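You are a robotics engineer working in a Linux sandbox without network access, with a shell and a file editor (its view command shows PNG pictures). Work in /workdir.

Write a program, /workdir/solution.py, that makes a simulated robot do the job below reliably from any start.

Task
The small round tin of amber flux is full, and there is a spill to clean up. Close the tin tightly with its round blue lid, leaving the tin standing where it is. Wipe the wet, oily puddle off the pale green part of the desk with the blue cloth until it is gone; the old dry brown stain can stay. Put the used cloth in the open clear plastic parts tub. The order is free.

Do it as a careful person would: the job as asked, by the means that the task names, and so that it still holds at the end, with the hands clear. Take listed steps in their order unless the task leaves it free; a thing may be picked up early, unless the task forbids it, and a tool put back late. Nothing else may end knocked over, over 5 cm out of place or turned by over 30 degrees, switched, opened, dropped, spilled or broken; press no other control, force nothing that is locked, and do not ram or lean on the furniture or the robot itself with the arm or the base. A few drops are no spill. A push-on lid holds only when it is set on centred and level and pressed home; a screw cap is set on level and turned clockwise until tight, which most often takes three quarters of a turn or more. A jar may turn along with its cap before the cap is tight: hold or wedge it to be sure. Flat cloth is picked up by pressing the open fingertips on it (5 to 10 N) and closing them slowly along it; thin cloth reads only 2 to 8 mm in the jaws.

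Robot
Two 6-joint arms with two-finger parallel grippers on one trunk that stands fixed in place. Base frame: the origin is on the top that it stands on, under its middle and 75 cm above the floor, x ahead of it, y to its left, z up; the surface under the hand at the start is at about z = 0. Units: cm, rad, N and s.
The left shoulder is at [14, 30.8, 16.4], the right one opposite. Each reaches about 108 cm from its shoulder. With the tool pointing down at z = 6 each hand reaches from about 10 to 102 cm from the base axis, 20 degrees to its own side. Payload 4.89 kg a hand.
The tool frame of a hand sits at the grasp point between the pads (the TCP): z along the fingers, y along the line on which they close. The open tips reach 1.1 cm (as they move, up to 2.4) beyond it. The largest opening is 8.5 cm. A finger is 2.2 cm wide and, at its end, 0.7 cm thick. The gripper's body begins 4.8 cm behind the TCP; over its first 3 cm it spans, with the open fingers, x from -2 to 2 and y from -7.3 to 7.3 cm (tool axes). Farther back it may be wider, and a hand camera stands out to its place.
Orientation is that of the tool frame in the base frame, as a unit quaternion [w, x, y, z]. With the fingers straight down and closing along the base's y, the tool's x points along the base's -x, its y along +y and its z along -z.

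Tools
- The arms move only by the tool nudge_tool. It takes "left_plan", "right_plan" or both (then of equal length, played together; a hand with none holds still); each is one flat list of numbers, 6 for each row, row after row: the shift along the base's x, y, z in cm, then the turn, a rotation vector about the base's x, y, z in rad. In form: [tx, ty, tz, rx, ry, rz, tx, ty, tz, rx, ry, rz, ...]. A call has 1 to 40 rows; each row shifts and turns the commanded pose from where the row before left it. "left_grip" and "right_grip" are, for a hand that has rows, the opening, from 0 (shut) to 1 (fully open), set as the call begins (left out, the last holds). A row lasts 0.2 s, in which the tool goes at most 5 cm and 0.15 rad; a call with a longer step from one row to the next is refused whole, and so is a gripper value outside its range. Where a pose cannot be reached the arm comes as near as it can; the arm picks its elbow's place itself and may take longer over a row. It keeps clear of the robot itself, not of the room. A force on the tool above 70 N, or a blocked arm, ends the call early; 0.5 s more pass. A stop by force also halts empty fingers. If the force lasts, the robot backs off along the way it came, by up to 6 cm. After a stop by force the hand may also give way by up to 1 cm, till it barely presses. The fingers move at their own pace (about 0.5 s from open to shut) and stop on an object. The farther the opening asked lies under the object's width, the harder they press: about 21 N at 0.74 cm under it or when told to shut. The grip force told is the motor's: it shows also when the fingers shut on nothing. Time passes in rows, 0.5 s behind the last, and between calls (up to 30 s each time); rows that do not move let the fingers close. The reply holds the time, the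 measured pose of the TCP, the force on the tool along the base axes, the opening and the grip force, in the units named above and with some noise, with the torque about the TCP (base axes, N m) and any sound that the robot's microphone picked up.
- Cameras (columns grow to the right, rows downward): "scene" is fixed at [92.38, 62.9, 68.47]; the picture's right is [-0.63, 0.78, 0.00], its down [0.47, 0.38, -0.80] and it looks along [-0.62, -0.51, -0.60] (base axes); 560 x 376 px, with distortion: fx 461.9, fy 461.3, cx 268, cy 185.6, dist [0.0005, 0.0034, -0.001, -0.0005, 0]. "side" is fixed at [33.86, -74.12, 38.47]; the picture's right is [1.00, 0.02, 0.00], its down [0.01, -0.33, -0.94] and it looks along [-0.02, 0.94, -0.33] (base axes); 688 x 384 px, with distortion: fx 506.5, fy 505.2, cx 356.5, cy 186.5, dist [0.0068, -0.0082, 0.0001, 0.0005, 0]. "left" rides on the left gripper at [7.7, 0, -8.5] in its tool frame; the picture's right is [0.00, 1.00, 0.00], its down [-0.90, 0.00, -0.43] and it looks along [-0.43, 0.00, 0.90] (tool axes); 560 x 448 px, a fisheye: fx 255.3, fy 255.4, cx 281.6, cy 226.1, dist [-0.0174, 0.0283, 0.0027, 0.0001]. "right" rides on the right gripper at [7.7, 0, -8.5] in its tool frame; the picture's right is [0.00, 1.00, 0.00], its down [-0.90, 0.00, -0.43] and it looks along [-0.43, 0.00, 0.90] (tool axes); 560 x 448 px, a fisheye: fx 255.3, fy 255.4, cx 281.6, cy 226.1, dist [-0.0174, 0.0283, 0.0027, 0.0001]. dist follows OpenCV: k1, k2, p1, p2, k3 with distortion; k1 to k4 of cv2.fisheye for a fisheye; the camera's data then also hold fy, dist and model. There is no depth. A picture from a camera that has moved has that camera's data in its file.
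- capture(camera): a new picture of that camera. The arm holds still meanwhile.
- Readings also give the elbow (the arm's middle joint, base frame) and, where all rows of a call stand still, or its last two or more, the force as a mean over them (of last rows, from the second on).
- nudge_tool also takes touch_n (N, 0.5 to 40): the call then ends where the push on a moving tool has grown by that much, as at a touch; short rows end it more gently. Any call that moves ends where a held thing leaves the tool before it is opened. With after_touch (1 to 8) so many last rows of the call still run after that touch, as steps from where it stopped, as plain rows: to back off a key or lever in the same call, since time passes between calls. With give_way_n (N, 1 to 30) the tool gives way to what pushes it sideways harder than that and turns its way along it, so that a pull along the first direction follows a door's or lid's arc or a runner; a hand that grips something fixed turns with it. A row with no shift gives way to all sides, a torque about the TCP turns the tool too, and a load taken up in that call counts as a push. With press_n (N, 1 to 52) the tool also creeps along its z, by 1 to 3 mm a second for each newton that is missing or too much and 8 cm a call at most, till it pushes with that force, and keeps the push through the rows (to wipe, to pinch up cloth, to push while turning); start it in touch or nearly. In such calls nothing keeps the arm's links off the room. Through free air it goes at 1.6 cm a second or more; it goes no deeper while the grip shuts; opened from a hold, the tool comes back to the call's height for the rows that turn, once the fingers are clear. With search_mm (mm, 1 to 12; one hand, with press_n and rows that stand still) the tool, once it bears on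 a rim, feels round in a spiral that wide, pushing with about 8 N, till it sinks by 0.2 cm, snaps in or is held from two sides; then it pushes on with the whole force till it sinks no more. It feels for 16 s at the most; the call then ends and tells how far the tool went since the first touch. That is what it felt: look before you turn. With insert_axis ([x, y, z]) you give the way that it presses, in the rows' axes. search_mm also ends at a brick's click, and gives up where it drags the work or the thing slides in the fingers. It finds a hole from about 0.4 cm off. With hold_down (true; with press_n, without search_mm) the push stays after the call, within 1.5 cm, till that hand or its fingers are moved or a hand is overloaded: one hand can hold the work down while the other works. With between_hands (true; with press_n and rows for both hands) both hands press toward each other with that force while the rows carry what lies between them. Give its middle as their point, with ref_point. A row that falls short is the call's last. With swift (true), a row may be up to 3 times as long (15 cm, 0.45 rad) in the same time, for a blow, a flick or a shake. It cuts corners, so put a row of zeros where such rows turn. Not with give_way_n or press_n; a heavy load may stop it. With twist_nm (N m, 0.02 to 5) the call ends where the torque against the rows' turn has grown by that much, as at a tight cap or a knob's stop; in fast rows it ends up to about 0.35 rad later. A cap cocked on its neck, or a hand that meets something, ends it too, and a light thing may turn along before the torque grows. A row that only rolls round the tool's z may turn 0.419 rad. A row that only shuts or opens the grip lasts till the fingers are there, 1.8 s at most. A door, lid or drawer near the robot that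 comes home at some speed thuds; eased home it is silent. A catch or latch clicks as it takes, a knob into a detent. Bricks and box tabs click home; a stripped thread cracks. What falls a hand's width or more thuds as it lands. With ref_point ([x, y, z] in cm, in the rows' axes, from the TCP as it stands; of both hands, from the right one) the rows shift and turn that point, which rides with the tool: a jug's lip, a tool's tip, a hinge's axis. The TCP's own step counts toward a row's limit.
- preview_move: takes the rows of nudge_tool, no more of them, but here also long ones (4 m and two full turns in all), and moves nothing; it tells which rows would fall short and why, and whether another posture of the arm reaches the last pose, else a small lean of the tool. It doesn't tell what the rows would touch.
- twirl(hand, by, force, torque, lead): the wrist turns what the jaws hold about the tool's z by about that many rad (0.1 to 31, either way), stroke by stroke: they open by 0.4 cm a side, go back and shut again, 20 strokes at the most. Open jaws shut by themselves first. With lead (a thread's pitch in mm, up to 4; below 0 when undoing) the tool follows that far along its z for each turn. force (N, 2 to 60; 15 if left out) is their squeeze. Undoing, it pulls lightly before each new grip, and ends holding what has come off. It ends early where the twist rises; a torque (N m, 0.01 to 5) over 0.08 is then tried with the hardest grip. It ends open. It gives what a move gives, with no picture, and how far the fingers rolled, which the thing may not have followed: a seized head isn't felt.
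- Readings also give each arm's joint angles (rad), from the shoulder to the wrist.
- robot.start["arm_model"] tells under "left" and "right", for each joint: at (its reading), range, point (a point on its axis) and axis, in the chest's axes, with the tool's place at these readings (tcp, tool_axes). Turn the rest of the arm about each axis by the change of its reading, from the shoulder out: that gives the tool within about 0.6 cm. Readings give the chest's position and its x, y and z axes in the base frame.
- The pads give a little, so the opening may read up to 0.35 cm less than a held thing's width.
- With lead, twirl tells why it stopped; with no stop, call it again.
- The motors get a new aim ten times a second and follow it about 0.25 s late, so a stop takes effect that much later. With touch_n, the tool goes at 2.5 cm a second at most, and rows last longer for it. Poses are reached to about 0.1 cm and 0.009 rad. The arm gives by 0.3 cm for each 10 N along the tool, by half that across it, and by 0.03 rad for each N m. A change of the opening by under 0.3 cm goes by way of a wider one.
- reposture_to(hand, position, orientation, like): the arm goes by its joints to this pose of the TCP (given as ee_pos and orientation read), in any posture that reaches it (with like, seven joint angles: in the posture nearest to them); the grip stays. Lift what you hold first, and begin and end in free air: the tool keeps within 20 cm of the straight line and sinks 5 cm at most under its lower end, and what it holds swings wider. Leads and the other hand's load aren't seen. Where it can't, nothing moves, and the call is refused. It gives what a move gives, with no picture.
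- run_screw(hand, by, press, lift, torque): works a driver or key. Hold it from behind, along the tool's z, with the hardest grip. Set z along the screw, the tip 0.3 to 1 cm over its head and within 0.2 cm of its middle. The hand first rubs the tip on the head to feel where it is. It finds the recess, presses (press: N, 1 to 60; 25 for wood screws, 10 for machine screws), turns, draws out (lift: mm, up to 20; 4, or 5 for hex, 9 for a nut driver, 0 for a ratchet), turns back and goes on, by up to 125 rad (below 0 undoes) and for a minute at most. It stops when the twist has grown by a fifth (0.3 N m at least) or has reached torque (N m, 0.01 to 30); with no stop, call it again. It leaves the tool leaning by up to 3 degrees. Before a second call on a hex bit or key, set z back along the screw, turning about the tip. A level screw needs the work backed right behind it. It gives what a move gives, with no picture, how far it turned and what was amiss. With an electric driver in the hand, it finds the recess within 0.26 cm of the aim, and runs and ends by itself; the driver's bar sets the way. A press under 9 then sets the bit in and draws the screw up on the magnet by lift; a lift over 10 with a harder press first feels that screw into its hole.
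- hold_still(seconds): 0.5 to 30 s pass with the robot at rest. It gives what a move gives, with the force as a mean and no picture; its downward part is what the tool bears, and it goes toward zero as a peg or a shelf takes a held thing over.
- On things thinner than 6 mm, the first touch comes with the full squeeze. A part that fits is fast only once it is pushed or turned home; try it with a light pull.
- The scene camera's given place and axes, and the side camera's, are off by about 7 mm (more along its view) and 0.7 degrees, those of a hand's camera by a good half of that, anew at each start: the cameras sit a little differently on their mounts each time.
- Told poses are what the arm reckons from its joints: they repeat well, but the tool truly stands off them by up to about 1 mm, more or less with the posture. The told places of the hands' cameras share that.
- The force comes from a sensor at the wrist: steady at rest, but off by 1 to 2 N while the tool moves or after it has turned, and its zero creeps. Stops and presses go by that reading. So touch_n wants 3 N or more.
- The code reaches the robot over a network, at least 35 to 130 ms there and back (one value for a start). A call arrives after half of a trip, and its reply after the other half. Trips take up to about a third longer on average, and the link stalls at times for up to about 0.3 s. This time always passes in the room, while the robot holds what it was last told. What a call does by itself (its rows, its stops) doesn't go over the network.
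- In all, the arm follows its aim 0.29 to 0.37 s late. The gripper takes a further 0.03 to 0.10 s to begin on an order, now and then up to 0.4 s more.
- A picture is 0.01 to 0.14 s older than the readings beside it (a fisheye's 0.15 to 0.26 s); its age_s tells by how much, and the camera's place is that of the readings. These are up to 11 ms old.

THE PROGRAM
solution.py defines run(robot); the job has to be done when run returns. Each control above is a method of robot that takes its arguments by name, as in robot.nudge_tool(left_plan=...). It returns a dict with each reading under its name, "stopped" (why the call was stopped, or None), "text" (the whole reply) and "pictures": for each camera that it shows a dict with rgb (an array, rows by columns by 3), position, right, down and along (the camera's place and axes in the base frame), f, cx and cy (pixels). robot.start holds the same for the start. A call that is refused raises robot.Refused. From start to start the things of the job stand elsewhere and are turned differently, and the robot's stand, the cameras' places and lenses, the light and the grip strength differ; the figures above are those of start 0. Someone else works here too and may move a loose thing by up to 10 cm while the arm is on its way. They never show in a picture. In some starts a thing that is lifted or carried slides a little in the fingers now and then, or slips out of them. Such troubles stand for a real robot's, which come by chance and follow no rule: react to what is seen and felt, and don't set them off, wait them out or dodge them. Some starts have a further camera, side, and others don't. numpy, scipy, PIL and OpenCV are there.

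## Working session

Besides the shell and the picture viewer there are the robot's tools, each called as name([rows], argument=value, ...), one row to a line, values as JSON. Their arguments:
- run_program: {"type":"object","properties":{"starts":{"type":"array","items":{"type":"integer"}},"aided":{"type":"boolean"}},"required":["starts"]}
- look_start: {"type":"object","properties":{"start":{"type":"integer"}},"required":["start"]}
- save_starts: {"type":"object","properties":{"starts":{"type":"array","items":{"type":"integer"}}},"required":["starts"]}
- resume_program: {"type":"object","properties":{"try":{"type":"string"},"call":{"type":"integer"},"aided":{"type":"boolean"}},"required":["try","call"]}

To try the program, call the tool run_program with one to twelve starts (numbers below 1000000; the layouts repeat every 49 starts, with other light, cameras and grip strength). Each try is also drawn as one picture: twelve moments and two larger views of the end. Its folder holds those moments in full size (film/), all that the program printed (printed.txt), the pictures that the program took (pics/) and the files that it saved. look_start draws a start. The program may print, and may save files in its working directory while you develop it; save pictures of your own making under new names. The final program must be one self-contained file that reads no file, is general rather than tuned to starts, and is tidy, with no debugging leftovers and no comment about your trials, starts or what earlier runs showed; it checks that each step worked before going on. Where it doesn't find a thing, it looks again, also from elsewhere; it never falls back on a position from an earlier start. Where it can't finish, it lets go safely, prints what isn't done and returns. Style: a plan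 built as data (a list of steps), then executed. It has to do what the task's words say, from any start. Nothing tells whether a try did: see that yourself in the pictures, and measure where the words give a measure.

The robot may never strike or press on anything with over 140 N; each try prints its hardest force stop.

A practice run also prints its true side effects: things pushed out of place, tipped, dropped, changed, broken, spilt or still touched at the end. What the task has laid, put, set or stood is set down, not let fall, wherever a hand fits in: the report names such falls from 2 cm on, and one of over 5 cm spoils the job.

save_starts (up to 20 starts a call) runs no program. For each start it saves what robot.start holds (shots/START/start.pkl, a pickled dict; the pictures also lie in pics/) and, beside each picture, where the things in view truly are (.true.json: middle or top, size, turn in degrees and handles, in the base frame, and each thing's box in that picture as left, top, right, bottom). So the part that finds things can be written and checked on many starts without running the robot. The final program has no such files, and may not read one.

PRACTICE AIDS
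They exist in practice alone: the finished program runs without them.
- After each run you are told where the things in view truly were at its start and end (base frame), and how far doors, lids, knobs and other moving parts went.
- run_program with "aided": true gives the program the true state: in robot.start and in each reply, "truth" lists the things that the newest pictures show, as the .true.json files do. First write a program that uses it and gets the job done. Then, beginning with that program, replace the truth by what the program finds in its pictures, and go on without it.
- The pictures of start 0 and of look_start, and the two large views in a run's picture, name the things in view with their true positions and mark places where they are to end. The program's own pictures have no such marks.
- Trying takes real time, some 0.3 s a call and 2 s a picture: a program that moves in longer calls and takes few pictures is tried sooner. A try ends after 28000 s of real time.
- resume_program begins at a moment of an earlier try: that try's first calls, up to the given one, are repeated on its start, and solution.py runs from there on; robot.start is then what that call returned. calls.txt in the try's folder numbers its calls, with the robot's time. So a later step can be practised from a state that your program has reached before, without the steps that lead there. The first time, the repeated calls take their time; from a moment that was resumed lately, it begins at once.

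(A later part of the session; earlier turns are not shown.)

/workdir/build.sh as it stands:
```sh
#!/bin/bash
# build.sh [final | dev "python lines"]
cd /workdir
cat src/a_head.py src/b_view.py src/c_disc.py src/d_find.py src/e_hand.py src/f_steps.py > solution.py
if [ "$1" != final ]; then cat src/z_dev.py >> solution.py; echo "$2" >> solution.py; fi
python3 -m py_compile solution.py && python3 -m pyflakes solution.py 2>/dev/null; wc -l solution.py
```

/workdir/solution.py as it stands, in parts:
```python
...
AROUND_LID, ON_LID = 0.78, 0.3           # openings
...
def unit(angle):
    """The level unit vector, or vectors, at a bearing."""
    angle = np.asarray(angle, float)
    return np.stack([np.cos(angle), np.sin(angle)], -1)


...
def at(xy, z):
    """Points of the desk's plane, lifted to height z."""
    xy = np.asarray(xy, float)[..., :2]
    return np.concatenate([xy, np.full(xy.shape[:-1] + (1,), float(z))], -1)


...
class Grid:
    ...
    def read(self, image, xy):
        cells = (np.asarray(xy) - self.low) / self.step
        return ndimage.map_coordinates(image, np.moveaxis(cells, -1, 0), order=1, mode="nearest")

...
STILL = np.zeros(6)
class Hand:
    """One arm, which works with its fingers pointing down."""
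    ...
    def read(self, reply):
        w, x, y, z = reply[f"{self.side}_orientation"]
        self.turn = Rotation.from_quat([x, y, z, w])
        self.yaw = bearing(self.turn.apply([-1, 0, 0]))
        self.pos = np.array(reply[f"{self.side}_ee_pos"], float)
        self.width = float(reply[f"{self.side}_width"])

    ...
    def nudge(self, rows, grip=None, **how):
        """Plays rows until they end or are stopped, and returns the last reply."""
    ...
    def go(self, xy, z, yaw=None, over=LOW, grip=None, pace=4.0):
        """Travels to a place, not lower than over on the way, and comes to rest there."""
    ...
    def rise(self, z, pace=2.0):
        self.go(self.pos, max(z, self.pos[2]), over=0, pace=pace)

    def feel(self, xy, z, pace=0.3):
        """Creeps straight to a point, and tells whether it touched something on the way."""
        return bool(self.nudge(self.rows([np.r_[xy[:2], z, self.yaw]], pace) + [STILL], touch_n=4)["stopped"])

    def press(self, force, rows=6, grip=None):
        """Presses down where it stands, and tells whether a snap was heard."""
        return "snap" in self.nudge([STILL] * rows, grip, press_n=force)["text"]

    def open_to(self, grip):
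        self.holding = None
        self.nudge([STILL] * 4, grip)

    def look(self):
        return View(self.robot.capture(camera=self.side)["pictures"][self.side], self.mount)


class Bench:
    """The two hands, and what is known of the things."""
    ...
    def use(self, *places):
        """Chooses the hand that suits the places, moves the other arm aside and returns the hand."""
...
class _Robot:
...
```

```bash
cd /workdir; sed -n 49,135p runs/011_start21/log.txt | cut -c1-210
```

```text
== grip_lid
42 50.9 l 7 {'left_grip': 0.78} [44.97, 10.0, 4.03] F [0.2, 0.3, 0.3] w 6.66 0.0  
43 capture left pic 13
44 53.8 l 12 {'touch_n': 4} [44.95, 9.97, 1.67] F [0.2, -0.5, 0.6] w 6.66 0.5 stopped in row 11 (left hand): the force on the tool changed by as muc 
45 55.8 l 7  [45.04, 9.96, 2.06] F [-0.1, -0.1, 0.0] w 6.66 0.1  
46 57.6 l 4 {'left_grip': 0.0} [45.04, 9.96, 2.06] F [0.1, 0.1, -0.2] w 5.12 30.7  
      TRUE flux tin lid [45.0, 9.9, 0.4] 1
47 capture left pic 14
    label_in_hand ([-0.021, -0.013, 1.392], np.float64(2.218))
== aim_lid
48 60.7 l 12  [45.02, 9.98, 7.51] F [-0.1, 0.0, 0.1] w 5.12 30.7  
      TRUE flux tin lid [45.0, 10.0, 5.8] 1
49 63.8 l 12  [37.93, 22.85, 7.53] F [0.1, -0.6, -0.6] w 5.12 30.3  
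      TRUE flux tin lid [37.9, 22.8, 5.8] 1
50 capture left pic 15
    label_in_hand ([0.012, -0.005, 1.392], np.float64(2.219))
== set_lid
51 65.9 l 7  [35.19, 22.95, 7.41] F [0.0, -1.0, 0.0] w 5.12 30.6  
      TRUE flux tin lid [35.1, 22.9, 5.7] 1
52 68.8 l 11 {'touch_n': 4} [35.19, 22.89, 4.23] F [0.0, 0.8, 0.0] w 5.12 31.0  
      TRUE flux tin lid [35.1, 22.9, 2.5] 1
53 70.9 l 7  [35.19, 22.88, 4.23] F [0.1, 0.3, -0.5] w 5.12 30.6  
54 73.2 l 13 {'touch_n': 4} [35.22, 22.87, 3.72] F [0.4, 0.2, 0.9] w 5.12 30.9 stopped in row 9 (left hand): the force on the tool changed by as much 
      TRUE flux tin lid [35.2, 22.8, 2.0] 1
55 75.3 l 7  [35.14, 22.88, 4.22] F [0.2, 0.2, 0.0] w 5.12 30.9  
      TRUE flux tin [35.1, 22.9, 0.9] 0
      TRUE flux tin lid [35.1, 22.9, 2.5] 1
56 77.4 l 12 {'touch_n': 4} [35.11, 22.88, 3.76] F [0.0, -0.2, 0.4] w 5.12 31.5 stopped in row 8 (left hand): the force on the tool changed by as much 
      TRUE flux tin lid [35.0, 22.9, 2.1] 1
57 79.4 l 7  [35.13, 22.99, 4.16] F [-0.1, -0.4, 0.2] w 5.12 31.3  
      TRUE flux tin lid [35.1, 23.0, 2.5] 1
58 81.9 l 12 {'touch_n': 4} [35.22, 22.87, 3.71] F [0.5, -0.5, 0.4] w 5.12 31.1 stopped in row 10 (left hand): the force on the tool changed by as muc 
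      TRUE flux tin [35.2, 22.9, 0.9] 0
      TRUE flux tin lid [35.2, 22.9, 2.0] 1
59 83.9 l 7  [35.12, 23.01, 4.16] F [0.3, 0.7, -0.5] w 5.12 30.3  
      TRUE flux tin [35.0, 23.0, 0.9] 0
      TRUE flux tin lid [35.1, 23.0, 2.5] 1
60 86.4 l 12 {'touch_n': 4} [35.13, 22.91, 3.72] F [0.6, -0.5, 0.9] w 5.12 30.4 stopped in row 10 (left hand): the force on the tool changed by as muc 
      TRUE flux tin lid [35.1, 22.9, 2.0] 1
61 89.1 l 10 {'press_n': 16} [35.22, 22.89, 3.64] F [-1.8, -0.8, 17.4] w 5.12 30.3  
      TRUE flux tin [35.0, 23.0, 0.8] 0
      TRUE flux tin lid [35.2, 22.9, 1.9] 3
62 91.6 l 4 {'left_grip': 0.78} [35.22, 22.89, 3.69] F [-0.1, -0.4, 0.5] w 6.59 0.1  
      TRUE flux tin [35.0, 23.0, 0.9] 0
      TRUE flux tin lid [35.2, 22.9, 1.9] 9
63 94.3 l 10  [35.16, 22.91, 5.51] F [-0.1, -0.1, 0.3] w 6.59 0.1  
== press_lid
64 95.9 l 4 {'left_grip': 0.3} [35.16, 22.91, 5.51] F [0.0, -0.2, -0.3] w 2.59 0.1  
65 98.1 l 12 {'touch_n': 4} [35.15, 22.91, 4.72] F [-0.1, -0.1, 0.3] w 2.59 0.1 stopped in row 8 (left hand): the force on the tool changed by as much 
      TRUE flux tin lid [35.2, 22.9, 2.0] 0
66 100.8 l 10 {'press_n': 28} [35.24, 22.92, 4.64] F [-2.2, 2.3, 26.1] w 2.4 5.2  
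      TRUE flux tin [35.1, 23.0, 0.8] 0
      TRUE flux tin lid [35.3, 22.8, 2.0] 1
67 102.5 l 10  [35.1, 22.89, 5.19] F [-0.2, 0.0, 0.4] w 2.56 0.0 stopped in row 6 (left hand): the held thing left the tool; the comman 
      TRUE flux tin [35.1, 23.0, 0.9] 0
      TRUE flux tin lid [35.3, 22.7, 1.9] 11
68 105.0 l 9  [35.24, 22.97, 7.46] F [-0.6, 0.1, -0.1] w 2.56 0.0  
== check_tin
69 107.0 l 7 {'left_grip': 0.78} [35.21, 22.88, 7.53] F [-0.4, 0.0, -0.1] w 6.66 0.1  
70 capture left pic 16
!! FAILED
== free_lid
71 108.8 l 4 {'left_grip': 0.7835294117647059} [35.21, 22.88, 7.53] F [-0.9, 0.2, 0.1] w 6.66 0.0  
72 110.9 l 7  [35.21, 22.89, 7.52] F [-0.2, -0.2, -0.2] w 6.66 0.1  
74 114.6 l 14  [44.95, 9.88, 19.95] F [0.2, 0.0, 0.5] w 6.66 0.1  
75 capture left pic 17
77 118.1 l 13  [44.99, 10.09, 20.08] F [-1.4, 0.7, 1.9] w 6.66 0.2  
78 capture left pic 18
80 121.6 l 13  [21.22, 11.5, 19.96] F [-0.1, 0.0, -0.2] w 6.66 0.2  
81 capture left pic 19
83 125.2 l 13  [21.22, 11.49, 19.99] F [-1.8, 1.4, 1.6] w 6.66 0.1  
84 capture left pic 20
86 129.1 l 14  [46.98, 20.04, 26.02] F [-0.2, 0.3, 0.2] w 6.66 0.0  
87 capture left pic 21
89 132.2 l 10  [36.5, 22.74, 20.01] F [0.3, -0.5, -0.5] w 6.66 0.0  
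90 capture left pic 22
91 133.8 l 4 {'left_grip': 0.78} [36.51, 22.74, 20.01] F [0.1, -0.4, -0.3] w 6.66 0.1  
93 136.9 l 12  [35.61, 22.73, 11.06] F [1.2, -0.9, -1.4] w 6.66 0.1  
94 capture left pic 23
    calibrate (array([ 0.16, -0.17, -0.01]), [[35.16, 22.88, 1.68], [44.98, 10.0, 0.65], [35.69, 23.22, 0.72]], 0.078)
96 141.4 l 18  [35.72, 23.22, 10.91] F [-1.4, 0.7, 1.3] w 6.66 0.1  
97 capture left pic 24
99 145.1 l 12  [35.73, 23.22, 10.99] F [-0.5, -0.4, 0.3] w 6.66 0.1  
100 capture left pic 25
    calibrate (array([ 0.15, -0.17, -0.04]), [[35.16, 22.88, 1.69], [44.98, 10.0, 0.66], [35.26, 22.73, 2.25]], 0.032)
102 149.7 l 16  [35.17, 22.73, 11.53] F [-2.0, 2.3, 2.3] w 6.66 0.1  
103 capture left pic 26
```

```bash
cd /workdir; grep -l search_mm runs/*/*.txt | head; grep -h search_mm runs/*/log.txt | cut -c1-420 | head -20; sed -n 135,190p runs/011_start21/log.txt | grep -v "capture\|^[0-9]* [0-9.]* l" | cut -c1-210
```

```text
runs/007_start18/log.txt
runs/008_start24/log.txt
nudge left 8 None {'press_n': 15, 'search_mm': 4} -> 33.3 [35.04, 17.65, 3.65] F [0.9, 2.3, 8.7] T [-0.04, 0.2, -0.01] w 5.12 40.8 None []
nudge left 8 None {'press_n': 15, 'search_mm': 4} -> 32.8 [37.81, 15.12, 3.77] F [-0.4, -1.1, 7.9] T [-0.09, 0.11, -0.06] w 5.12 26.9 None []
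    calibrate (array([ 0.15, -0.16, -0.04]), [[35.16, 22.87, 1.69], [44.98, 9.99, 0.66], [35.24, 22.72, 2.3]], 0.059)
    approaches [(0, 0.0), (15, 0.0), (-15, 0.0), (-30, 0.0), (30, 0.0)]
    calibrate (array([ 0.11, -0.12, -0.03]), [[35.17, 22.87, 1.69], [44.98, 9.99, 0.66], [35.24, 22.74, 2.26]], 0.063)
    calibrate (array([ 0.08, -0.12, -0.03]), [[35.17, 22.87, 1.69], [44.98, 9.99, 0.66], [35.24, 22.74, 2.25]], 0.064)
    calibrate (array([ 0.07, -0.11, -0.03]), [[35.17, 22.87, 1.69], [44.98, 9.99, 0.66], [35.24, 22.74, 2.25]], 0.065)
    calibrate (array([ 0.1 , -0.13, -0.03]), [[35.17, 22.87, 1.69], [44.98, 10.0, 0.66], [35.25, 22.75, 2.24]], 0.065)
    calibrate (array([ 0.12, -0.16, -0.03]), [[35.16, 22.88, 1.69], [44.98, 10.0, 0.66], [35.25, 22.76, 2.24]], 0.063)
    calibrate (array([ 0.13, -0.16, -0.03]), [[35.16, 22.88, 1.69], [44.98, 10.0, 0.66], [35.24, 22.76, 2.23]], 0.07)
    calibrate (array([ 0.15, -0.16, -0.03]), [[35.16, 22.88, 1.69], [44.98, 10.0, 0.66], [35.25, 22.76, 2.22]], 0.067)
    calibrate (array([ 0.16, -0.16, -0.03]), [[35.16, 22.88, 1.69], [44.98, 10.0, 0.66], [35.25, 22.77, 2.22]], 0.069)
!! FAILED
== find_tin
```

```bash
cd /workdir; grep -n -B6 -A8 search_mm runs/007_start18/log.txt | cut -c1-260 | tail -40;  grep -n -B3 -A8 search_mm runs/008_start24/log.txt | cut -c1-260 | tail -30; cat runs/007_start18/calls.txt | tail -20 | cut -c1-200
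```

```text
1:nudge left 8 None {'press_n': 15, 'search_mm': 4} -> 33.3 [35.04, 17.65, 3.65] F [0.9, 2.3, 8.7] T [-0.04, 0.2, -0.01] w 5.12 40.8 None []
2-     ["left joints allow a turn about the tool's z of: [3.316, -2.618]", 'the left tool went since the first touch: [0.06, -0.04, -0.04]']
3-nudge left 3 0.75 {} -> 35.8 [35.04, 17.66, 3.68] F [0.4, 0.4, -0.2] T [-0.06, 0.06, 0.0] w 6.4 0.1 None []
4-     ["left joints allow a turn about the tool's z of: [3.316, -2.618]"]
5-nudge left 2 None {} -> 37.0 [34.98, 17.58, 5.36] F [0.6, 0.3, -0.8] T [-0.05, 0.11, 0.0] w 6.4 0.0 None []
6-     ["left joints allow a turn about the tool's z of: [3.316, -2.618]"]
7-nudge left 3 0.3 {} -> 38.5 [34.97, 17.58, 5.36] F [0.5, 0.0, -0.8] T [-0.02, 0.09, -0.02] w 2.6 0.1 None []
8-     ["left joints allow a turn about the tool's z of: [3.316, -2.618]"]
9-nudge left 15 None {'touch_n': 3} -> 40.2 [34.97, 17.57, 4.75] F [0.6, 0.1, 1.6] T [0.0, 0.06, 0.01] w 2.6 0.0 stopped in row 5 (left hand): the force on the tool changed by as much as was asked; the commanded pose now lies on the row's line, as far along as
1:nudge left 8 None {'press_n': 15, 'search_mm': 4} -> 32.8 [37.81, 15.12, 3.77] F [-0.4, -1.1, 7.9] T [-0.09, 0.11, -0.06] w 5.12 26.9 None []
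2-     ["left joints allow a turn about the tool's z of: [3.316, -2.618]", 'the left tool went since the first touch: [0.03, 0.15, -0.02]']
3-nudge left 3 0.75 {} -> 34.8 [37.82, 15.13, 3.78] F [0.5, -0.6, -0.2] T [0.09, 0.06, 0.0] w 6.39 0.1 None []
4-     ["left joints allow a turn about the tool's z of: [3.316, -2.618]"]
5-nudge left 2 None {} -> 35.9 [37.79, 15.15, 5.46] F [0.5, -0.5, -0.7] T [0.1, 0.06, -0.01] w 6.39 0.0 None []
6-     ["left joints allow a turn about the tool's z of: [3.316, -2.618]"]
7-nudge left 3 0.3 {} -> 37.6 [37.8, 15.15, 5.45] F [0.7, -0.2, -0.9] T [0.05, 0.09, 0.0] w 2.51 0.1 None []
8-     ["left joints allow a turn about the tool's z of: [3.316, -2.618]"]
9-nudge left 15 None {'touch_n': 3} -> 39.2 [37.81, 15.18, 4.77] F [0.2, 0.0, 1.8] T [-0.02, 0.01, 0.02] w 2.51 0.1 stopped in row 6 (left hand): the force on the tool changed by as much as was asked; the commanded pose now lies on the row's line, as far along
10 13.9 s nudge_tool
11 14.0 s capture
12 14.9 s nudge_tool
13 15.8 s nudge_tool
14 15.9 s capture
15 16.0 s capture
16 33.3 s nudge_tool
17 33.4 s capture
18 35.8 s nudge_tool
19 35.9 s capture
20 37.0 s nudge_tool
21 38.5 s nudge_tool
22 40.2 s nudge_tool
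23 40.3 s capture
24 43.0 s nudge_tool
25 43.1 s capture
26 46.4 s nudge_tool
27 46.5 s capture
28 47.9 s nudge_tool
29 48.0 s capture
```

```bash
cd /workdir; for s in 0 2 26; do echo "#### $s"; sed -n '/== set_lid/,/== check_tin/p' runs/011_start$s/log.txt | cut -c1-250; done; echo; sed -n '/== set_lid/,/== check_tin/p' runs/010_start18/log.txt | cut -c1-250
```

```text
#### 0
== set_lid
51 75.5 l 8  [31.11, 12.6, 7.49] F [-1.4, -2.2, -3.6] w 5.12 21.0  
      TRUE flux tin lid [31.1, 12.6, 5.8] 1
52 78.4 l 11 {'touch_n': 4} [31.11, 12.58, 4.21] F [-0.3, 0.5, -0.2] w 5.12 20.8  
      TRUE flux tin lid [31.1, 12.6, 2.4] 1
53 81.6 l 12 {'touch_n': 4} [31.09, 9.59, 4.16] F [0.3, 0.4, 0.1] w 5.12 20.8  
      TRUE flux tin lid [31.0, 9.6, 2.4] 1
54 83.7 l 7  [31.14, 9.64, 4.23] F [0.5, 0.2, 0.1] w 5.12 20.4  
      TRUE flux tin lid [31.1, 9.7, 2.5] 1
55 86.2 l 13 {'touch_n': 4} [31.16, 9.66, 3.82] F [-0.1, -0.1, 1.4] w 5.12 20.9 stopped in row 9 (left hand): the force on the tool changed by as much 
      TRUE flux tin lid [31.1, 9.7, 2.1] 1
56 89.0 l 10 {'press_n': 16} [31.15, 9.57, 2.58] F [-1.5, 0.7, 8.9] w 5.08 20.0  
      TRUE flux tin [31.1, 9.6, 0.8] 0
      TRUE flux tin lid [31.1, 9.6, 1.6] 0
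57 91.1 l 4 {'left_grip': 0.78} [31.14, 9.57, 2.59] F [0.0, -0.5, -0.5] w 6.68 0.1  ['heard: snap']
      TRUE flux tin [31.1, 9.6, 0.9] 0
      TRUE flux tin lid [31.1, 9.6, 1.7] 0
58 93.9 l 10  [31.15, 9.64, 4.76] F [-0.2, 0.0, -0.5] w 6.68 0.0  
== press_lid
59 95.9 l 4 {'left_grip': 0.3} [31.15, 9.63, 4.76] F [-0.2, 0.1, -0.4] w 2.52 0.0  
60 97.6 l 8 {'touch_n': 4} [31.17, 9.65, 4.39] F [0.0, -0.2, 0.9] w 2.52 0.6 stopped in row 6 (left hand): the force on the tool changed by as much 
61 100.4 l 10 {'press_n': 28} [31.22, 9.62, 4.31] F [-1.9, 4.8, 28.4] w 2.72 3.3  
      TRUE flux tin [31.1, 9.6, 0.8] 0
62 102.3 l 10  [31.12, 9.66, 4.95] F [0.4, 0.3, 0.4] w 2.52 0.0 stopped in row 6 (left hand): the held thing left the tool; the comman 
      TRUE flux tin [31.1, 9.6, 0.9] 0
63 105.0 l 10  [31.2, 9.65, 7.58] F [-0.3, -0.5, -0.5] w 2.52 0.0  
== check_tin
#### 2
== set_lid
51 77.0 l 8  [31.17, 13.21, 7.52] F [-2.4, -1.3, -0.4] w 5.11 20.6  
      TRUE flux tin lid [31.2, 13.3, 5.8] 1
52 80.2 l 11 {'touch_n': 4} [31.08, 13.34, 4.15] F [-0.3, 0.7, 0.9] w 5.11 20.6  
      TRUE flux tin lid [31.1, 13.4, 2.4] 1
53 83.6 l 13 {'touch_n': 4} [32.08, 10.41, 4.1] F [-0.3, -0.1, 0.0] w 5.11 20.2  
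      TRUE flux tin lid [32.0, 10.5, 2.4] 1
54 85.9 l 7  [31.88, 10.36, 4.23] F [-0.1, 0.5, -0.8] w 5.11 21.1  
      TRUE flux tin lid [31.9, 10.4, 2.5] 1
55 88.5 l 13 {'touch_n': 4} [31.89, 10.31, 3.79] F [-0.2, -0.8, 1.2] w 5.11 21.0 stopped in row 10 (left hand): the force on the tool changed by as muc 
      TRUE flux tin lid [31.9, 10.4, 2.0] 1
56 90.7 l 7  [31.91, 10.5, 4.15] F [-0.3, -0.8, -0.5] w 5.11 21.2  
      TRUE flux tin lid [31.9, 10.5, 2.4] 1
57 92.8 l 12 {'touch_n': 4} [31.94, 10.46, 3.85] F [0.0, -0.6, 1.0] w 5.11 21.0 stopped in row 7 (left hand): the force on the tool changed by as much 
      TRUE flux tin lid [31.9, 10.5, 2.1] 1
58 95.1 l 7  [31.99, 10.35, 4.15] F [-0.8, -0.1, -0.6] w 5.11 20.6  
      TRUE flux tin lid [32.0, 10.4, 2.4] 1
59 97.3 l 12 {'touch_n': 4} [32.0, 10.35, 3.86] F [1.4, 0.3, 1.7] w 5.11 20.7 stopped in row 8 (left hand): the force on the tool changed by as much 
      TRUE flux tin lid [32.0, 10.4, 2.1] 1
60 99.5 l 7  [31.86, 10.41, 4.13] F [0.7, 0.3, 0.8] w 5.11 20.8  
      TRUE flux tin lid [31.8, 10.5, 2.4] 1
61 101.8 l 12 {'touch_n': 4} [31.84, 10.41, 3.74] F [-0.2, -0.4, 1.3] w 5.11 20.6 stopped in row 8 (left hand): the force on the tool changed by as much 
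      TRUE flux tin lid [31.8, 10.4, 2.0] 2
62 104.7 l 10 {'press_n': 16} [31.93, 10.36, 3.16] F [-2.4, -1.2, 15.0] w 5.11 20.5  
      TRUE flux tin [31.9, 10.4, 0.8] 0
      TRUE flux tin lid [31.9, 10.4, 1.6] 3
63 107.0 l 4 {'left_grip': 0.78} [31.92, 10.36, 3.15] F [-0.2, -1.0, 0.0] w 6.65 0.1  ['heard: snap']
      TRUE flux tin [31.9, 10.4, 0.9] 0
      TRUE flux tin lid [31.9, 10.4, 1.6] 0
64 109.8 l 10  [31.86, 10.44, 5.12] F [0.0, 0.4, -0.3] w 6.65 0.0  
== press_lid
65 111.7 l 4 {'left_grip': 0.3} [31.86, 10.44, 5.12] F [0.1, 0.1, -0.3] w 2.62 0.0  
66 113.9 l 10 {'touch_n': 4} [31.88, 10.42, 4.27] F [-0.6, 0.1, 2.2] w 2.62 0.7 stopped in row 8 (left hand): the force on the tool changed by as much 
67 116.8 l 10 {'press_n': 28} [31.96, 10.38, 4.21] F [-3.9, 4.5, 29.1] w 2.69 4.4  
      TRUE flux tin [32.0, 10.4, 0.8] 0
      TRUE flux tin lid [32.0, 10.4, 1.5] 0
68 118.7 l 11  [31.94, 10.42, 4.69] F [0.2, 0.0, 0.7] w 2.55 0.0 stopped in row 7 (left hand): the held thing left the tool; the comman 
      TRUE flux tin [31.9, 10.3, 0.9] 0
      TRUE flux tin lid [31.9, 10.3, 1.6] 0
69 121.5 l 10  [31.93, 10.36, 7.47] F [-0.1, 0.1, 0.2] w 2.59 0.0  
== check_tin
#### 26
== set_lid
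51 75.7 l 8  [17.2, 5.27, 7.53] F [-0.2, -0.3, -0.2] w 5.12 20.8  
      TRUE flux tin lid [17.0, 5.3, 5.7] 0
52 78.6 l 11 {'touch_n': 4} [17.17, 5.37, 4.18] F [-0.3, 0.5, 0.9] w 5.12 20.9  
      TRUE flux tin lid [17.0, 5.4, 2.4] 1
53 82.0 l 13 {'touch_n': 4} [20.16, 4.62, 4.14] F [0.1, 0.1, -0.6] w 5.12 20.8  
      TRUE flux tin lid [20.0, 4.7, 2.3] 0
54 84.2 l 7  [20.2, 4.59, 4.23] F [0.4, -0.2, -1.4] w 5.12 20.7  
      TRUE flux tin lid [20.0, 4.6, 2.4] 1
55 86.3 l 12 {'touch_n': 4} [20.12, 4.57, 3.87] F [0.5, -0.8, 0.3] w 5.12 20.2 stopped in row 7 (left hand): the force on the tool changed by as much 
      TRUE flux tin lid [19.9, 4.6, 2.0] 0
56 89.1 l 10 {'press_n': 16} [20.16, 4.54, 2.84] F [-0.3, -0.2, 10.2] w 5.08 20.9  
      TRUE flux tin [19.9, 4.6, 0.8] 0
      TRUE flux tin lid [19.9, 4.6, 1.6] 0
57 91.3 l 4 {'left_grip': 0.78} [20.16, 4.53, 2.86] F [0.3, 0.1, 0.9] w 6.67 0.1  ['heard: snap']
      TRUE flux tin [19.9, 4.6, 0.9] 0
      TRUE flux tin lid [19.9, 4.6, 1.7] 0
58 94.1 l 10  [20.03, 4.6, 4.93] F [0.2, 0.1, 0.2] w 6.67 0.1  
== press_lid
59 96.1 l 4 {'left_grip': 0.3} [20.03, 4.6, 4.93] F [0.4, -0.1, 0.3] w 2.6 0.0  
60 98.0 l 9 {'touch_n': 4} [20.04, 4.58, 4.41] F [0.2, 0.1, 1.7] w 2.6 0.1 stopped in row 6 (left hand): the force on the tool changed by as much 
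61 100.8 l 10 {'press_n': 28} [20.12, 4.51, 4.34] F [-3.8, 2.4, 28.8] w 2.67 3.8  
      TRUE flux tin [20.0, 4.5, 0.8] 0
      TRUE flux tin lid [20.0, 4.5, 1.6] 0
62 102.5 l 10  [20.13, 4.59, 4.87] F [0.0, 0.2, 0.5] w 2.52 0.1 stopped in row 6 (left hand): the held thing left the tool; the comman 
      TRUE flux tin [20.0, 4.5, 0.9] 0
      TRUE flux tin lid [20.0, 4.5, 1.7] 0
63 105.4 l 10  [20.13, 4.54, 7.45] F [0.2, -0.1, 0.1] w 2.52 0.0  
== check_tin

== set_lid
50 64.2 l 12  [45.04, 15.01, 7.46] F [0.0, 0.3, -0.9] w 5.12 40.7  
      TRUE flux tin lid [44.9, 15.0, 5.6] 0
51 66.9 l 10  [37.6, 17.63, 7.45] F [0.2, 0.2, 0.1] w 5.12 41.1  
      TRUE flux tin lid [37.5, 17.6, 5.7] 1
52 capture left pic 15
    label_in_hand ([-0.022, 0.048, 1.463], np.float64(2.208))
53 69.4 l 8  [31.83, 17.58, 7.57] F [0.5, 0.1, -0.8] w 5.12 41.2  
      TRUE flux tin lid [31.7, 17.6, 5.8] 1
54 72.3 l 11 {'touch_n': 4} [31.71, 17.59, 4.21] F [-0.6, 0.0, 0.5] w 5.12 41.8  
      TRUE flux tin lid [31.6, 17.6, 2.4] 1
55 75.6 l 13 {'touch_n': 4} [34.74, 17.54, 4.19] F [-0.2, 0.2, 0.0] w 5.12 40.3  
      TRUE flux tin lid [34.6, 17.6, 2.4] 0
56 77.7 l 7  [34.82, 17.6, 4.2] F [0.1, 0.4, -0.4] w 5.12 40.8  
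      TRUE flux tin lid [34.7, 17.6, 2.4] 1
57 79.7 l 12 {'touch_n': 4} [34.7, 17.59, 3.86] F [0.1, -0.1, 0.7] w 5.12 40.9 stopped in row 7 (left hand): the force on the tool changed by as much 
      TRUE flux tin lid [34.6, 17.6, 2.1] 1
58 82.5 l 10 {'press_n': 16} [34.81, 17.59, 3.32] F [-1.4, -0.2, 14.8] w 5.12 40.2  ['heard: snap']
      TRUE flux tin [34.7, 17.6, 0.8] 0
      TRUE flux tin lid [34.7, 17.6, 1.5] 0
59 84.6 l 4 {'left_grip': 0.78} [34.82, 17.59, 3.32] F [0.3, -0.1, 0.5] w 6.68 0.1  
      TRUE flux tin [34.7, 17.6, 0.9] 0
      TRUE flux tin lid [34.7, 17.6, 1.6] 0
60 87.3 l 10  [34.68, 17.65, 5.26] F [0.4, 0.2, -0.9] w 6.68 0.1  
== press_lid
61 89.0 l 4 {'left_grip': 0.3} [34.68, 17.65, 5.26] F [0.4, -0.1, -0.7] w 2.56 0.0  
62 91.7 l 12 {'touch_n': 4} [34.8, 17.66, 4.27] F [0.3, 0.0, 1.5] w 2.56 0.0 stopped in row 9 (left hand): the force on the tool changed by as much 
63 94.4 l 10 {'press_n': 28} [34.96, 17.53, 4.2] F [-1.5, 0.5, 27.6] w 2.32 7.8  
      TRUE flux tin [34.8, 17.6, 0.8] 0
      TRUE flux tin lid [34.8, 17.6, 1.5] 0
64 96.1 l 11  [34.7, 17.63, 4.53] F [-0.3, -0.5, 0.8] w 2.52 0.1 stopped in row 6 (left hand): the held thing left the tool; the comman 
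      TRUE flux tin [34.7, 17.6, 0.9] 0
      TRUE flux tin lid [34.7, 17.6, 1.6] 0
!! FAILED
== free_lid
65 98.4 l 8  [34.75, 17.58, 7.58] F [0.2, -0.3, 0.3] w 2.52 0.1  
66 100.3 l 4 {'left_grip': 0.78} [34.75, 17.58, 7.57] F [-0.1, -0.2, 0.4] w 6.68 0.1  
== find_tin
68 103.4 l 10  [34.78, 17.67, 20.03] F [-0.4, -0.3, 0.0] w 6.68 0.1  
69 capture left pic 16
71 107.0 l 13  [34.8, 17.62, 20.0] F [-1.1, 1.7, 0.4] w 6.68 0.0  
72 capture left pic 17
74 111.0 l 15  [67.74, 5.71, 19.94] F [-0.5, -0.3, 0.4] w 6.68 0.1  
75 capture left pic 18
77 114.7 l 13  [67.73, 5.73, 20.08] F [-1.3, 1.8, 0.3] w 6.68 0.1  
78 capture left pic 19
80 118.7 l 14  [47.02, 20.02, 25.97] F [-0.3, -0.2, 0.8] w 6.68 0.1  
81 capture left pic 20
83 122.8 l 14  [46.97, -7.99, 26.03] F [-0.4, 0.0, 0.7] w 6.68 0.1  
84 capture left pic 21
86 126.5 l 12  [66.56, -10.98, 19.97] F [-0.4, 0.0, 0.8] w 6.68 0.1  
87 capture left pic 22
89 130.1 l 13  [66.56, -10.96, 19.99] F [-1.6, 1.7, 0.0] w 6.68 0.1  
90 capture left pic 23
92 135.9 l 23  [46.98, 44.92, 26.0] F [0.0, -0.2, 0.4] w 6.68 0.1  
93 capture left pic 24
95 141.0 l 18  [31.93, 6.11, 26.0] F [0.5, 0.2, 0.9] w 6.68 0.1  
96 capture left pic 25
98 144.2 l 10  [20.09, 13.96, 25.95] F [0.2, -0.6, 0.8] w 6.68 0.1  
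99 capture left pic 26
101 148.7 l 16  [57.9, 14.98, 26.02] F [-0.7, 0.1, 0.5] w 6.68 0.1  
102 capture left pic 27
!! FAILED
== free_lid
103 151.3 l 7  [57.92, 14.98, 26.02] F [-0.5, 0.4, 1.0] w 6.68 0.1  
104 152.8 l 4 {'left_grip': 0.78} [57.92, 14.98, 26.02] F [-0.8, 0.3, 1.0] w 6.68 0.1  
== find_tin
106 156.5 l 13  [34.79, 17.54, 20.01] F [-0.1, -0.1, 1.2] w 6.68 0.1  
107 capture left pic 28
109 160.1 l 13  [34.78, 17.54, 19.97] F [-1.0, 2.1, 0.4] w 6.68 0.0  
110 capture left pic 29
112 164.6 l 17  [66.41, -10.85, 20.01] F [-0.2, 0.2, 0.4] w 6.68 0.0  
113 capture left pic 30
115 168.2 l 13  [66.54, -10.99, 20.03] F [-1.1, 2.0, -0.1] w 6.68 0.0  
116 capture left pic 31
118 172.7 l 17  [47.01, 19.97, 26.04] F [-0.2, -0.2, 0.3] w 6.68 0.2  
119 capture left pic 32
121 176.5 l 13  [47.0, -8.06, 25.89] F [-0.6, 0.1, 0.6] w 6.68 0.0  
122 capture left pic 33
124 182.0 l 21  [47.05, 45.06, 26.05] F [0.1, -0.3, 0.7] w 6.68 0.0  
125 capture left pic 34
127 186.9 l 18  [31.9, 6.02, 26.06] F [0.0, 0.0, 1.4] w 6.68 0.0  
128 capture left pic 35
130 190.2 l 10  [20.1, 13.88, 25.96] F [-0.4, -0.2, 0.9] w 6.68 0.0  
131 capture left pic 36
133 194.6 l 16  [57.96, 15.05, 26.04] F [-0.7, -0.5, 0.3] w 6.68 0.0  
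134 capture left pic 37
!! FAILED
== free_lid
135 197.1 l 7  [57.96, 15.04, 26.03] F [-0.5, -0.2, 0.5] w 6.68 0.1  
136 198.6 l 4 {'left_grip': 0.78} [57.96, 15.05, 26.04] F [-0.4, -0.3, 0.3] w 6.68 0.0  
== find_puddle
    puddles_in []
    puddles_in []
    puddles_in [(array([44.46, 25.8 ]), 26.2)]
    puddles_in [(array([44.36, 25.79]), 26.88)]
    puddles_in [(array([44.51, 25.8 ]), 26.6)]
    puddles_in [(array([20.45, 12.08]), 7.12)]
    puddles_in []
    puddles_in [(array([44.55, 25.72]), 23.96)]
138 202.7 l 11  [44.46, 25.78, 15.99] F [-0.3, -0.2, 0.8] w 6.68 0.1  
139 capture left pic 38
    puddles_in [(array([44.48, 25.81]), 25.28)]
== find_cloth
    cloth_in None
    cloth_in (array([45.75, 45.  ]), 0.02, 420)
    cloth_in (array([47.75, 42.5 ]), 0.07, 289)
    cloth_in (array([46., 45.]), 0.02, 419)
    cloth_in (array([41.5, 45. ]), -1.57, 242)
    cloth_in None
    cloth_in (array([46.5, 44.5]), 0.02, 392)
    cloth_in (array([44.25, 45.25]), 0.0, 351)
141 206.2 l 12  [50.72, 45.0, 18.0] F [-0.2, -0.7, 0.6] w 6.68 0.1  
142 capture left pic 39
    cloth_in (array([45.75, 45.25]), 0.06, 421)
== pinch_cloth
143 208.9 l 9 {'left_grip': 0.8} [45.72, 45.25, 9.08] F [0.3, -0.3, 1.2] w 6.8 0.1  
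144 213.2 l 20 {'touch_n': 4} [45.8, 45.27, 2.03] F [-0.5, -0.2, 2.5] w 6.8 0.1 stopped in row 19 (left hand): the force on the tool changed by as muc 
      TRUE microfibre cloth [45.8, 45.2, 0.3] [[56.8, 35.2, 0.3], [56.0, 55.6, 0.3], [35.4, 54.8, 0.3], [36.2, 34.4, 0.4]] 0.4
145 214.7 l 4 {'press_n': 7} [45.82, 45.26, 1.97] F [-1.8, -0.8, 6.4] w 6.85 1.3  
146 216.4 l 3 {'press_n': 7, 'left_grip': 0.6} [45.83, 45.26, 2.41] F [2.3, -1.0, 6.2] w 4.91 1.8  
      TRUE microfibre cloth [45.8, 45.1, 0.3] [[56.3, 35.2, 0.3], [55.6, 55.5, 0.3], [36.0, 54.8, 0.3], [36.9, 34.5, 0.4]] 1.1
147 218.1 l 3 {'press_n': 7, 'left_grip': 0.4} [45.85, 45.26, 2.61] F [1.4, -0.2, 5.6] w 3.36 1.3  
      TRUE microfibre cloth [45.8, 45.1, 0.5] [[55.9, 35.4, 0.3], [55.3, 55.0, 0.3], [36.5, 54.6, 0.3], [37.4, 34.7, 0.4]] 2.1
148 219.8 l 3 {'press_n': 7, 'left_grip': 0.2} [45.83, 45.27, 2.73] F [1.5, -0.6, 5.9] w 1.36 1.2  
      TRUE microfibre cloth [45.9, 45.1, 0.7] [[55.0, 35.8, 0.4], [54.5, 54.7, 0.3], [37.6, 54.6, 0.3], [38.1, 35.1, 0.4]] 3.0
149 225.9 l 3 {'press_n': 7, 'left_grip': 0.0} [45.84, 45.26, 2.72] F [-1.5, -0.7, 6.6] w 0.69 22.8  
      TRUE microfibre cloth [45.8, 45.2, 0.7] [[54.6, 35.9, 0.4], [54.3, 54.7, 0.3], [38.0, 54.5, 0.3], [38.3, 35.1, 0.4]] 3.2
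150 229.7 l 15  [45.77, 45.24, 18.74] F [-0.1, -0.1, -1.3] w 0.69 22.0  
      TRUE microfibre cloth [46.0, 44.7, 12.7] [[51.7, 39.9, 7.7], [52.4, 47.5, 6.5], [40.1, 46.2, 6.1], [43.2, 38.9, 7.2]] 18.2
== wipe
151 234.2 l 19  [44.45, 25.82, 5.96] F [-1.3, 2.3, -0.5] w 0.64 21.6  
      TRUE microfibre cloth [44.7, 25.5, 2.0] [[43.5, 17.3, 0.3], [49.7, 21.5, 0.6], [40.8, 30.3, 0.3], [37.7, 23.7, 0.3]] 5.4
152 236.6 l 14 {'touch_n': 4} [44.5, 25.78, 3.86] F [-0.3, -0.4, 2.2] w 0.64 20.9 stopped in row 9 (left hand): the force on the tool changed by as much 
      TRUE microfibre cloth [44.7, 25.4, 1.3] [[43.5, 17.4, 0.3], [49.7, 21.5, 0.5], [40.7, 30.3, 0.3], [37.8, 23.6, 0.3]] 3.9
153 245.3 l 40 {'press_n': 6} [48.04, 27.54, 3.44] F [-0.1, -2.7, 5.4] w 0.64 21.1  
      TRUE microfibre cloth [48.6, 27.0, 0.9] [[56.1, 20.2, 0.3], [60.0, 26.6, 0.3], [42.7, 37.4, 0.3], [41.4, 23.5, 0.3]] 3.0
154 253.6 l 38 {'press_n': 6} [44.61, 25.71, 3.4] F [1.0, -2.6, 6.2] w 0.64 21.4  
      TRUE microfibre cloth [45.5, 25.7, 0.9] [[54.2, 20.0, 0.3], [56.8, 26.4, 0.3], [40.7, 36.7, 0.3], [37.5, 22.9, 0.4]] 2.9
155 257.1 l 14  [44.43, 25.79, 18.79] F [-0.2, -0.2, -1.6] w 0.64 21.0  
      TRUE microfibre cloth [44.1, 25.2, 12.7] [[43.0, 18.1, 7.9], [50.4, 21.2, 7.1], [41.6, 31.6, 6.7], [37.2, 24.4, 7.5]] 18.3
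== check_desk
156 260.9 l 15  [48.54, 45.82, 19.06] F [1.3, -2.1, -0.6] w 0.69 21.4  
      TRUE microfibre cloth [48.6, 45.3, 12.8] [[52.3, 39.8, 7.7], [55.9, 47.6, 7.3], [42.8, 47.7, 6.7], [43.4, 40.1, 7.8]] 18.5
157 capture left pic 40
      TRUE microfibre cloth [48.7, 45.3, 12.8] [[53.0, 40.0, 7.7], [55.8, 47.5, 7.3], [42.9, 47.7, 6.7], [43.8, 39.8, 7.8]] 18.5
    puddles_in []
== find_cloth
== pinch_cloth
== find_tub
158 266.5 l 23  [46.99, 7.9, 25.93] F [0.9, -1.9, -0.4] w 0.69 21.1  
      TRUE microfibre cloth [47.1, 7.5, 19.7] [[51.4, 2.2, 14.6], [54.2, 9.2, 14.1], [41.4, 10.5, 13.7], [42.2, 2.1, 14.6]] 25.4
159 capture left pic 41
      TRUE microfibre cloth [47.1, 7.5, 19.7] [[50.6, 2.1, 14.5], [54.1, 9.4, 14.1], [41.5, 10.6, 13.6], [42.0, 2.3, 14.6]] 25.4
    tub_in Tub(centre=array([ 42.  , -13.75]), yaw=np.float64(0.5934119456780721), score=0.9406773636980754)
== stow_cloth
160 271.3 l 17  [41.96, -13.82, 20.04] F [1.9, -3.3, 0.3] w 0.69 21.7  
      TRUE microfibre cloth [42.2, -14.0, 13.8] [[48.1, -16.9, 8.6], [47.1, -9.1, 8.1], [35.9, -14.0, 7.8], [40.1, -21.1, 8.7]] 19.5
161 277.4 l 27 {'touch_n': 4} [42.01, -13.82, 8.01] F [0.0, -0.2, 0.6] w 0.69 21.9  
      TRUE microfibre cloth [42.4, -13.0, 4.6] [[49.3, -14.9, 1.9], [46.5, -8.4, 2.0], [35.5, -14.1, 3.7], [38.4, -19.9, 4.4]] 7.5
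162 279.1 l 4 {'left_grip': 0.5} [42.01, -13.82, 8.01] F [0.1, -0.7, -0.2] w 4.28 0.0  
      TRUE microfibre cloth [42.4, -12.9, 4.6] [[49.3, -14.9, 1.9], [46.7, -8.5, 2.3], [35.3, -14.2, 3.5], [38.4, -19.9, 4.4]] 8.0
      TRUE clear parts tub [41.8, -13.8, 4.1] 0
163 283.4 l 18  [41.98, -13.81, 20.04] F [-0.5, -0.1, -0.9] w 4.28 0.1  
      TRUE microfibre cloth [42.4, -12.9, 4.6] [[49.3, -14.9, 1.9], [46.7, -8.5, 2.3], [35.3, -14.2, 3.5], [38.4, -19.9, 4.4]] 7.9
== check_tub
165 286.4 l 11  [47.01, -13.72, 22.03] F [-1.2, 1.5, -0.7] w 4.28 0.1  
166 capture left pic 42
    cloth_in (array([ 42.25, -13.25]), 0.72, 122)
```

```bash
cd /workdir; cat > /tmp/exp1.py <<'EOF'
def run(robot):
    b = Bench(robot); h = b.left
    b.use(np.array([45, 30.]))
    P = lambda *a: print(*a)
    h.go((45, 30), 10)
    p0 = h.pos.copy(); out = []
    for d in [(.04,0,0)]*5 + [(-.04,0,0)]*7 + [(0,.04,0)]*5 + [(0,-.04,0)]*7 + [(0,0,-.1)]*3 + [(0,0,.1)]*3:
        h.nudge([np.r_[d,0,0,0], STILL, STILL]); out.append((h.pos - p0).round(2).tolist())
    P(out)
    for g, yaw in (((35, 23), 0), ((55, 10), 0.5), ((30, 10), -1.3), ((42, 18), 0)):
        g = np.array(g, float)
        for rep in range(2):
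            h.go(g + 2.8 * unit(yaw), 12.5, yaw, over=12)
            h.go(g, 12.5); e = [(h.pos[:2] - g).round(2).tolist()]
            for z, pace in ((9.6, .4), (9.25, .1), (9.05, .1), (8.85, .1)):
                h.feel(g, z, pace); e.append((h.pos - at(g, z)).round(2).tolist())
            P(g, e)
EOF
./build.sh final >/dev/null; cat /tmp/exp1.py >> solution.py
```

```text
(no output)
```

run_program(starts=[21], aided=true)

```text
start 21: the program ran to its end; ended at 147 s after 80 calls; force stops 0; side effects: none; picture: runs/012_start21/film.png
truly, at the start (base frame, cm): flux tin middle [35.2, 22.9, 0.9], turned 4.0 degrees; microfibre cloth middle [45.7, 40.2, 0.3], its own corners [[56.8, 30.2, 0.3], [56.0, 50.6, 0.3], [35.4, 49.8, 0.3], [36.2, 29.4, 0.4]], 100% lying open; clear parts tub top [41.8, -18.9, 1.6], turned 125.0 degrees; white power bank middle [52.9, 1.5, 1.3], turned 34.0 degrees; black pen middle [45.7, -1.0, 0.8], turned 55.0 degrees; flux tin lid middle [45.0, 10.0, 0.3], turned 90.0 degrees; pink plastic hook middle [41.4, -8.8, 0.7], turned -120.0 degrees; soldering iron button middle [30.4, -6.8, 4.4], slid to -0.0 (shut 0.0, open 0.1); black plastic cap middle [56.7, -8.7, 0.9], turned 45.0 degrees; spare slide switch middle [47.8, -15.2, 2.0], turned 33.0 degrees; cordless soldering iron middle [30.4, -5.0, 3.4], turned 90.0 degrees; precision screwdriver middle [50.8, -14.4, 0.9], turned 61.0 degrees; pink pull tab middle [40.3, -14.8, 1.8], turned -144.0 degrees; clear parts tub middle [41.9, -18.8, 4.1], turned 125.0 degrees; soldering iron stand middle [30.4, -7.8, 2.0], turned 90.0 degrees; patterned trimmer body middle [41.6, -19.1, 2.7], turned -169.0 degrees
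truly, at the end (base frame, cm): flux tin middle [35.2, 22.9, 0.9], turned 4.0 degrees; microfibre cloth middle [45.7, 40.2, 0.3], its own corners [[56.8, 30.2, 0.3], [56.0, 50.6, 0.3], [35.4, 49.8, 0.3], [36.2, 29.4, 0.4]], 100% lying open; clear parts tub top [41.8, -18.9, 1.6], turned 125.0 degrees; flux tin lid middle [45.0, 10.0, 0.3], turned 90.0 degrees; cell charger spring contact middle [28.7, 26.2, 3.0], slid to -0.06 (shut -0.1, open 0.2); cell charger middle [27.0, 24.0, 1.9], turned -90.0 degrees; charger button middle [25.8, 27.0, 2.5], slid to -0.0 (shut 0.0, open 0.1); black pen middle [45.7, -1.0, 0.8], turned 55.0 degrees; white power bank middle [52.9, 1.5, 1.3], turned 34.0 degrees; battery cell middle [20.5, 15.4, 0.9], turned 180.0 degrees; battery cell middle [20.5, 11.2, 0.9], turned 180.0 degrees; spare cell tray middle [20.5, 11.0, 0.5], turned 90.0 degrees; battery cell middle [20.5, 7.0, 0.9], turned 180.0 degrees; soldering iron button middle [30.4, -6.8, 4.4], slid to -0.0 (shut 0.0, open 0.1); pink plastic hook middle [41.4, -8.8, 0.7], turned -120.0 degrees; brass wool pot middle [23.4, -1.8, 1.6], turned 90.0 degrees
truly, parts that move: soldering iron button slides from 0 (shut) to 1 (open) mm: -0 at the start, -0 to -0 on the way, -0 at the end; vise wing screw turns from 5160 (shut) to -2160 (open) degrees: -0 at the start, -0 to -0 on the way, -0 at the end; curved tweezers leg turns from 0 (shut) to 3 (open) degrees: -0 at the start, -0 to -0 on the way, -0 at the end; vise jaw slides from -9 (shut) to 22 (open) mm: -0 at the start, -0 to -0 on the way, -0 at the end; trimmer power button slides from 0 (shut) to 1 (open) mm: -0 at the start, -0 to -0 on the way, -0 at the end; cell charger spring contact slides from -1 (shut) to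 2 (open) mm: -0.6 at the start, -0.6 to -0.6 on the way, -0.6 at the end; charger button slides from 0 (shut) to 1 (open) mm: -0 at the start, -0 to -0 on the way, -0 at the end
[[0.0, 0.0, 0.0], [0.13, -0.02, -0.01], [0.13, -0.02, -0.01], [0.2, -0.03, -0.01], [0.2, -0.03, -0.01], [0.21, -0.03, -0.01], [0.12, -0.01, -0.01], [0.12, -0.01, -0.01], [0.12, -0.01, -0.01], [0.03, 0.02, -0.02], [0.03, 0.02, -0.02], [-0.09, 0.01, -0.01], [-0.09, 0.01, -0.01], [-0.09, 0.01, -0.01], [-0.06, 0.11, -0.01], [-0.06, 0.11, -0.01], [-0.05, 0.24, 0.0], [-0.05, 0.13, -0.02], [-0.05, 0.13, -0.02], [-0.05, 0.13, -0.02], [-0.05, 0.03, -0.01], [-0.05, 0.03, -0.01], [-0.09, -0.09, -0.01], [-0.09, -0.08, -0.01], [-0.1, -0.07, -0.11], [-0.08, -0.09, -0.22], [-0.09, -0.07, -0.33], [-0.07, -0.08, -0.22], [-0.07, -0.05, -0.11], [-0.08, -0.06, 0.0]]
[35. 23.] [[0.0, -0.01], [-0.01, 0.0, 0.05], [0.02, 0.01, -0.02], [0.02, 0.0, 0.01], [-0.08, 0.01, 0.03]]
[35. 23.] [[0.01, -0.02], [-0.01, -0.03, 0.0], [-0.01, -0.04, 0.06], [0.03, 0.08, -0.05], [-0.07, 0.01, -0.06]]
[55. 10.] [[0.01, 0.05], [-0.02, -0.07, -0.03], [0.02, 0.01, 0.02], [0.04, 0.02, 0.03], [0.01, 0.0, -0.08]]
[55. 10.] [[0.01, 0.07], [-0.04, -0.04, 0.05], [0.0, -0.06, 0.02], [0.01, 0.02, 0.0], [-0.02, 0.03, -0.02]]
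[30. 10.] [[0.0, -0.05], [-0.02, 0.04, 0.06], [-0.03, 0.02, 0.03], [0.0, 0.03, 0.02], [-0.02, -0.06, 0.0]]
[30. 10.] [[0.06, -0.02], [-0.05, -0.02, -0.04], [-0.05, -0.01, 0.0], [0.02, -0.04, -0.03], [0.03, 0.05, -0.03]]
[42. 18.] [[0.02, 0.02], [0.04, 0.01, 0.01], [-0.06, 0.04, 0.01], [0.05, 0.01, 0.03], [0.01, 0.0, -0.09]]
[42. 18.] [[-0.01, 0.06], [0.0, -0.1, 0.04], [0.01, -0.01, -0.04], [0.02, 0.0, 0.06], [-0.02, 0.05, -0.03]]
```

```bash
cd /workdir; ls runs/011_start26; sed -n 50,60p runs/011_start26/calls.txt; cat > /tmp/exp2.py <<'EOF'
def run(robot):
    print([k for k in robot.start])
    r = _Robot(robot); r.start = dict(robot.start)
    h = Hand.__new__(Hand); h.robot, h.side, h.holding, h.base, h.mount = r, 'left', None, np.array([6, 42.]), np.zeros(6); h.read(robot.start)
    for f in (3, 3, 5, 5, 7): h.press(f, rows=6)
    h.open_to(AROUND_LID); h.open_to(AROUND_LID)
    h.rise(5.5, pace=0.8); h.open_to(ON_LID)
    h.feel(h.pos, 3.7, 0.2)
    for f in (5, 8, 11, 14, 18, 24, 30, 45): h.press(f, rows=6)
    h.rise(7.5); h.look()
EOF
./build.sh dev "" >/dev/null; cat /tmp/exp2.py >> solution.py
```

```text
calls.txt
film
film.png
log.txt
pics
printed.txt
solution.py
50 73.2 s capture
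51 75.7 s nudge_tool
52 78.6 s nudge_tool
53 82.0 s nudge_tool
54 84.2 s nudge_tool
55 86.3 s nudge_tool
56 89.1 s nudge_tool
57 91.3 s nudge_tool
58 94.1 s nudge_tool
59 96.1 s nudge_tool
60 98.0 s nudge_tool
```

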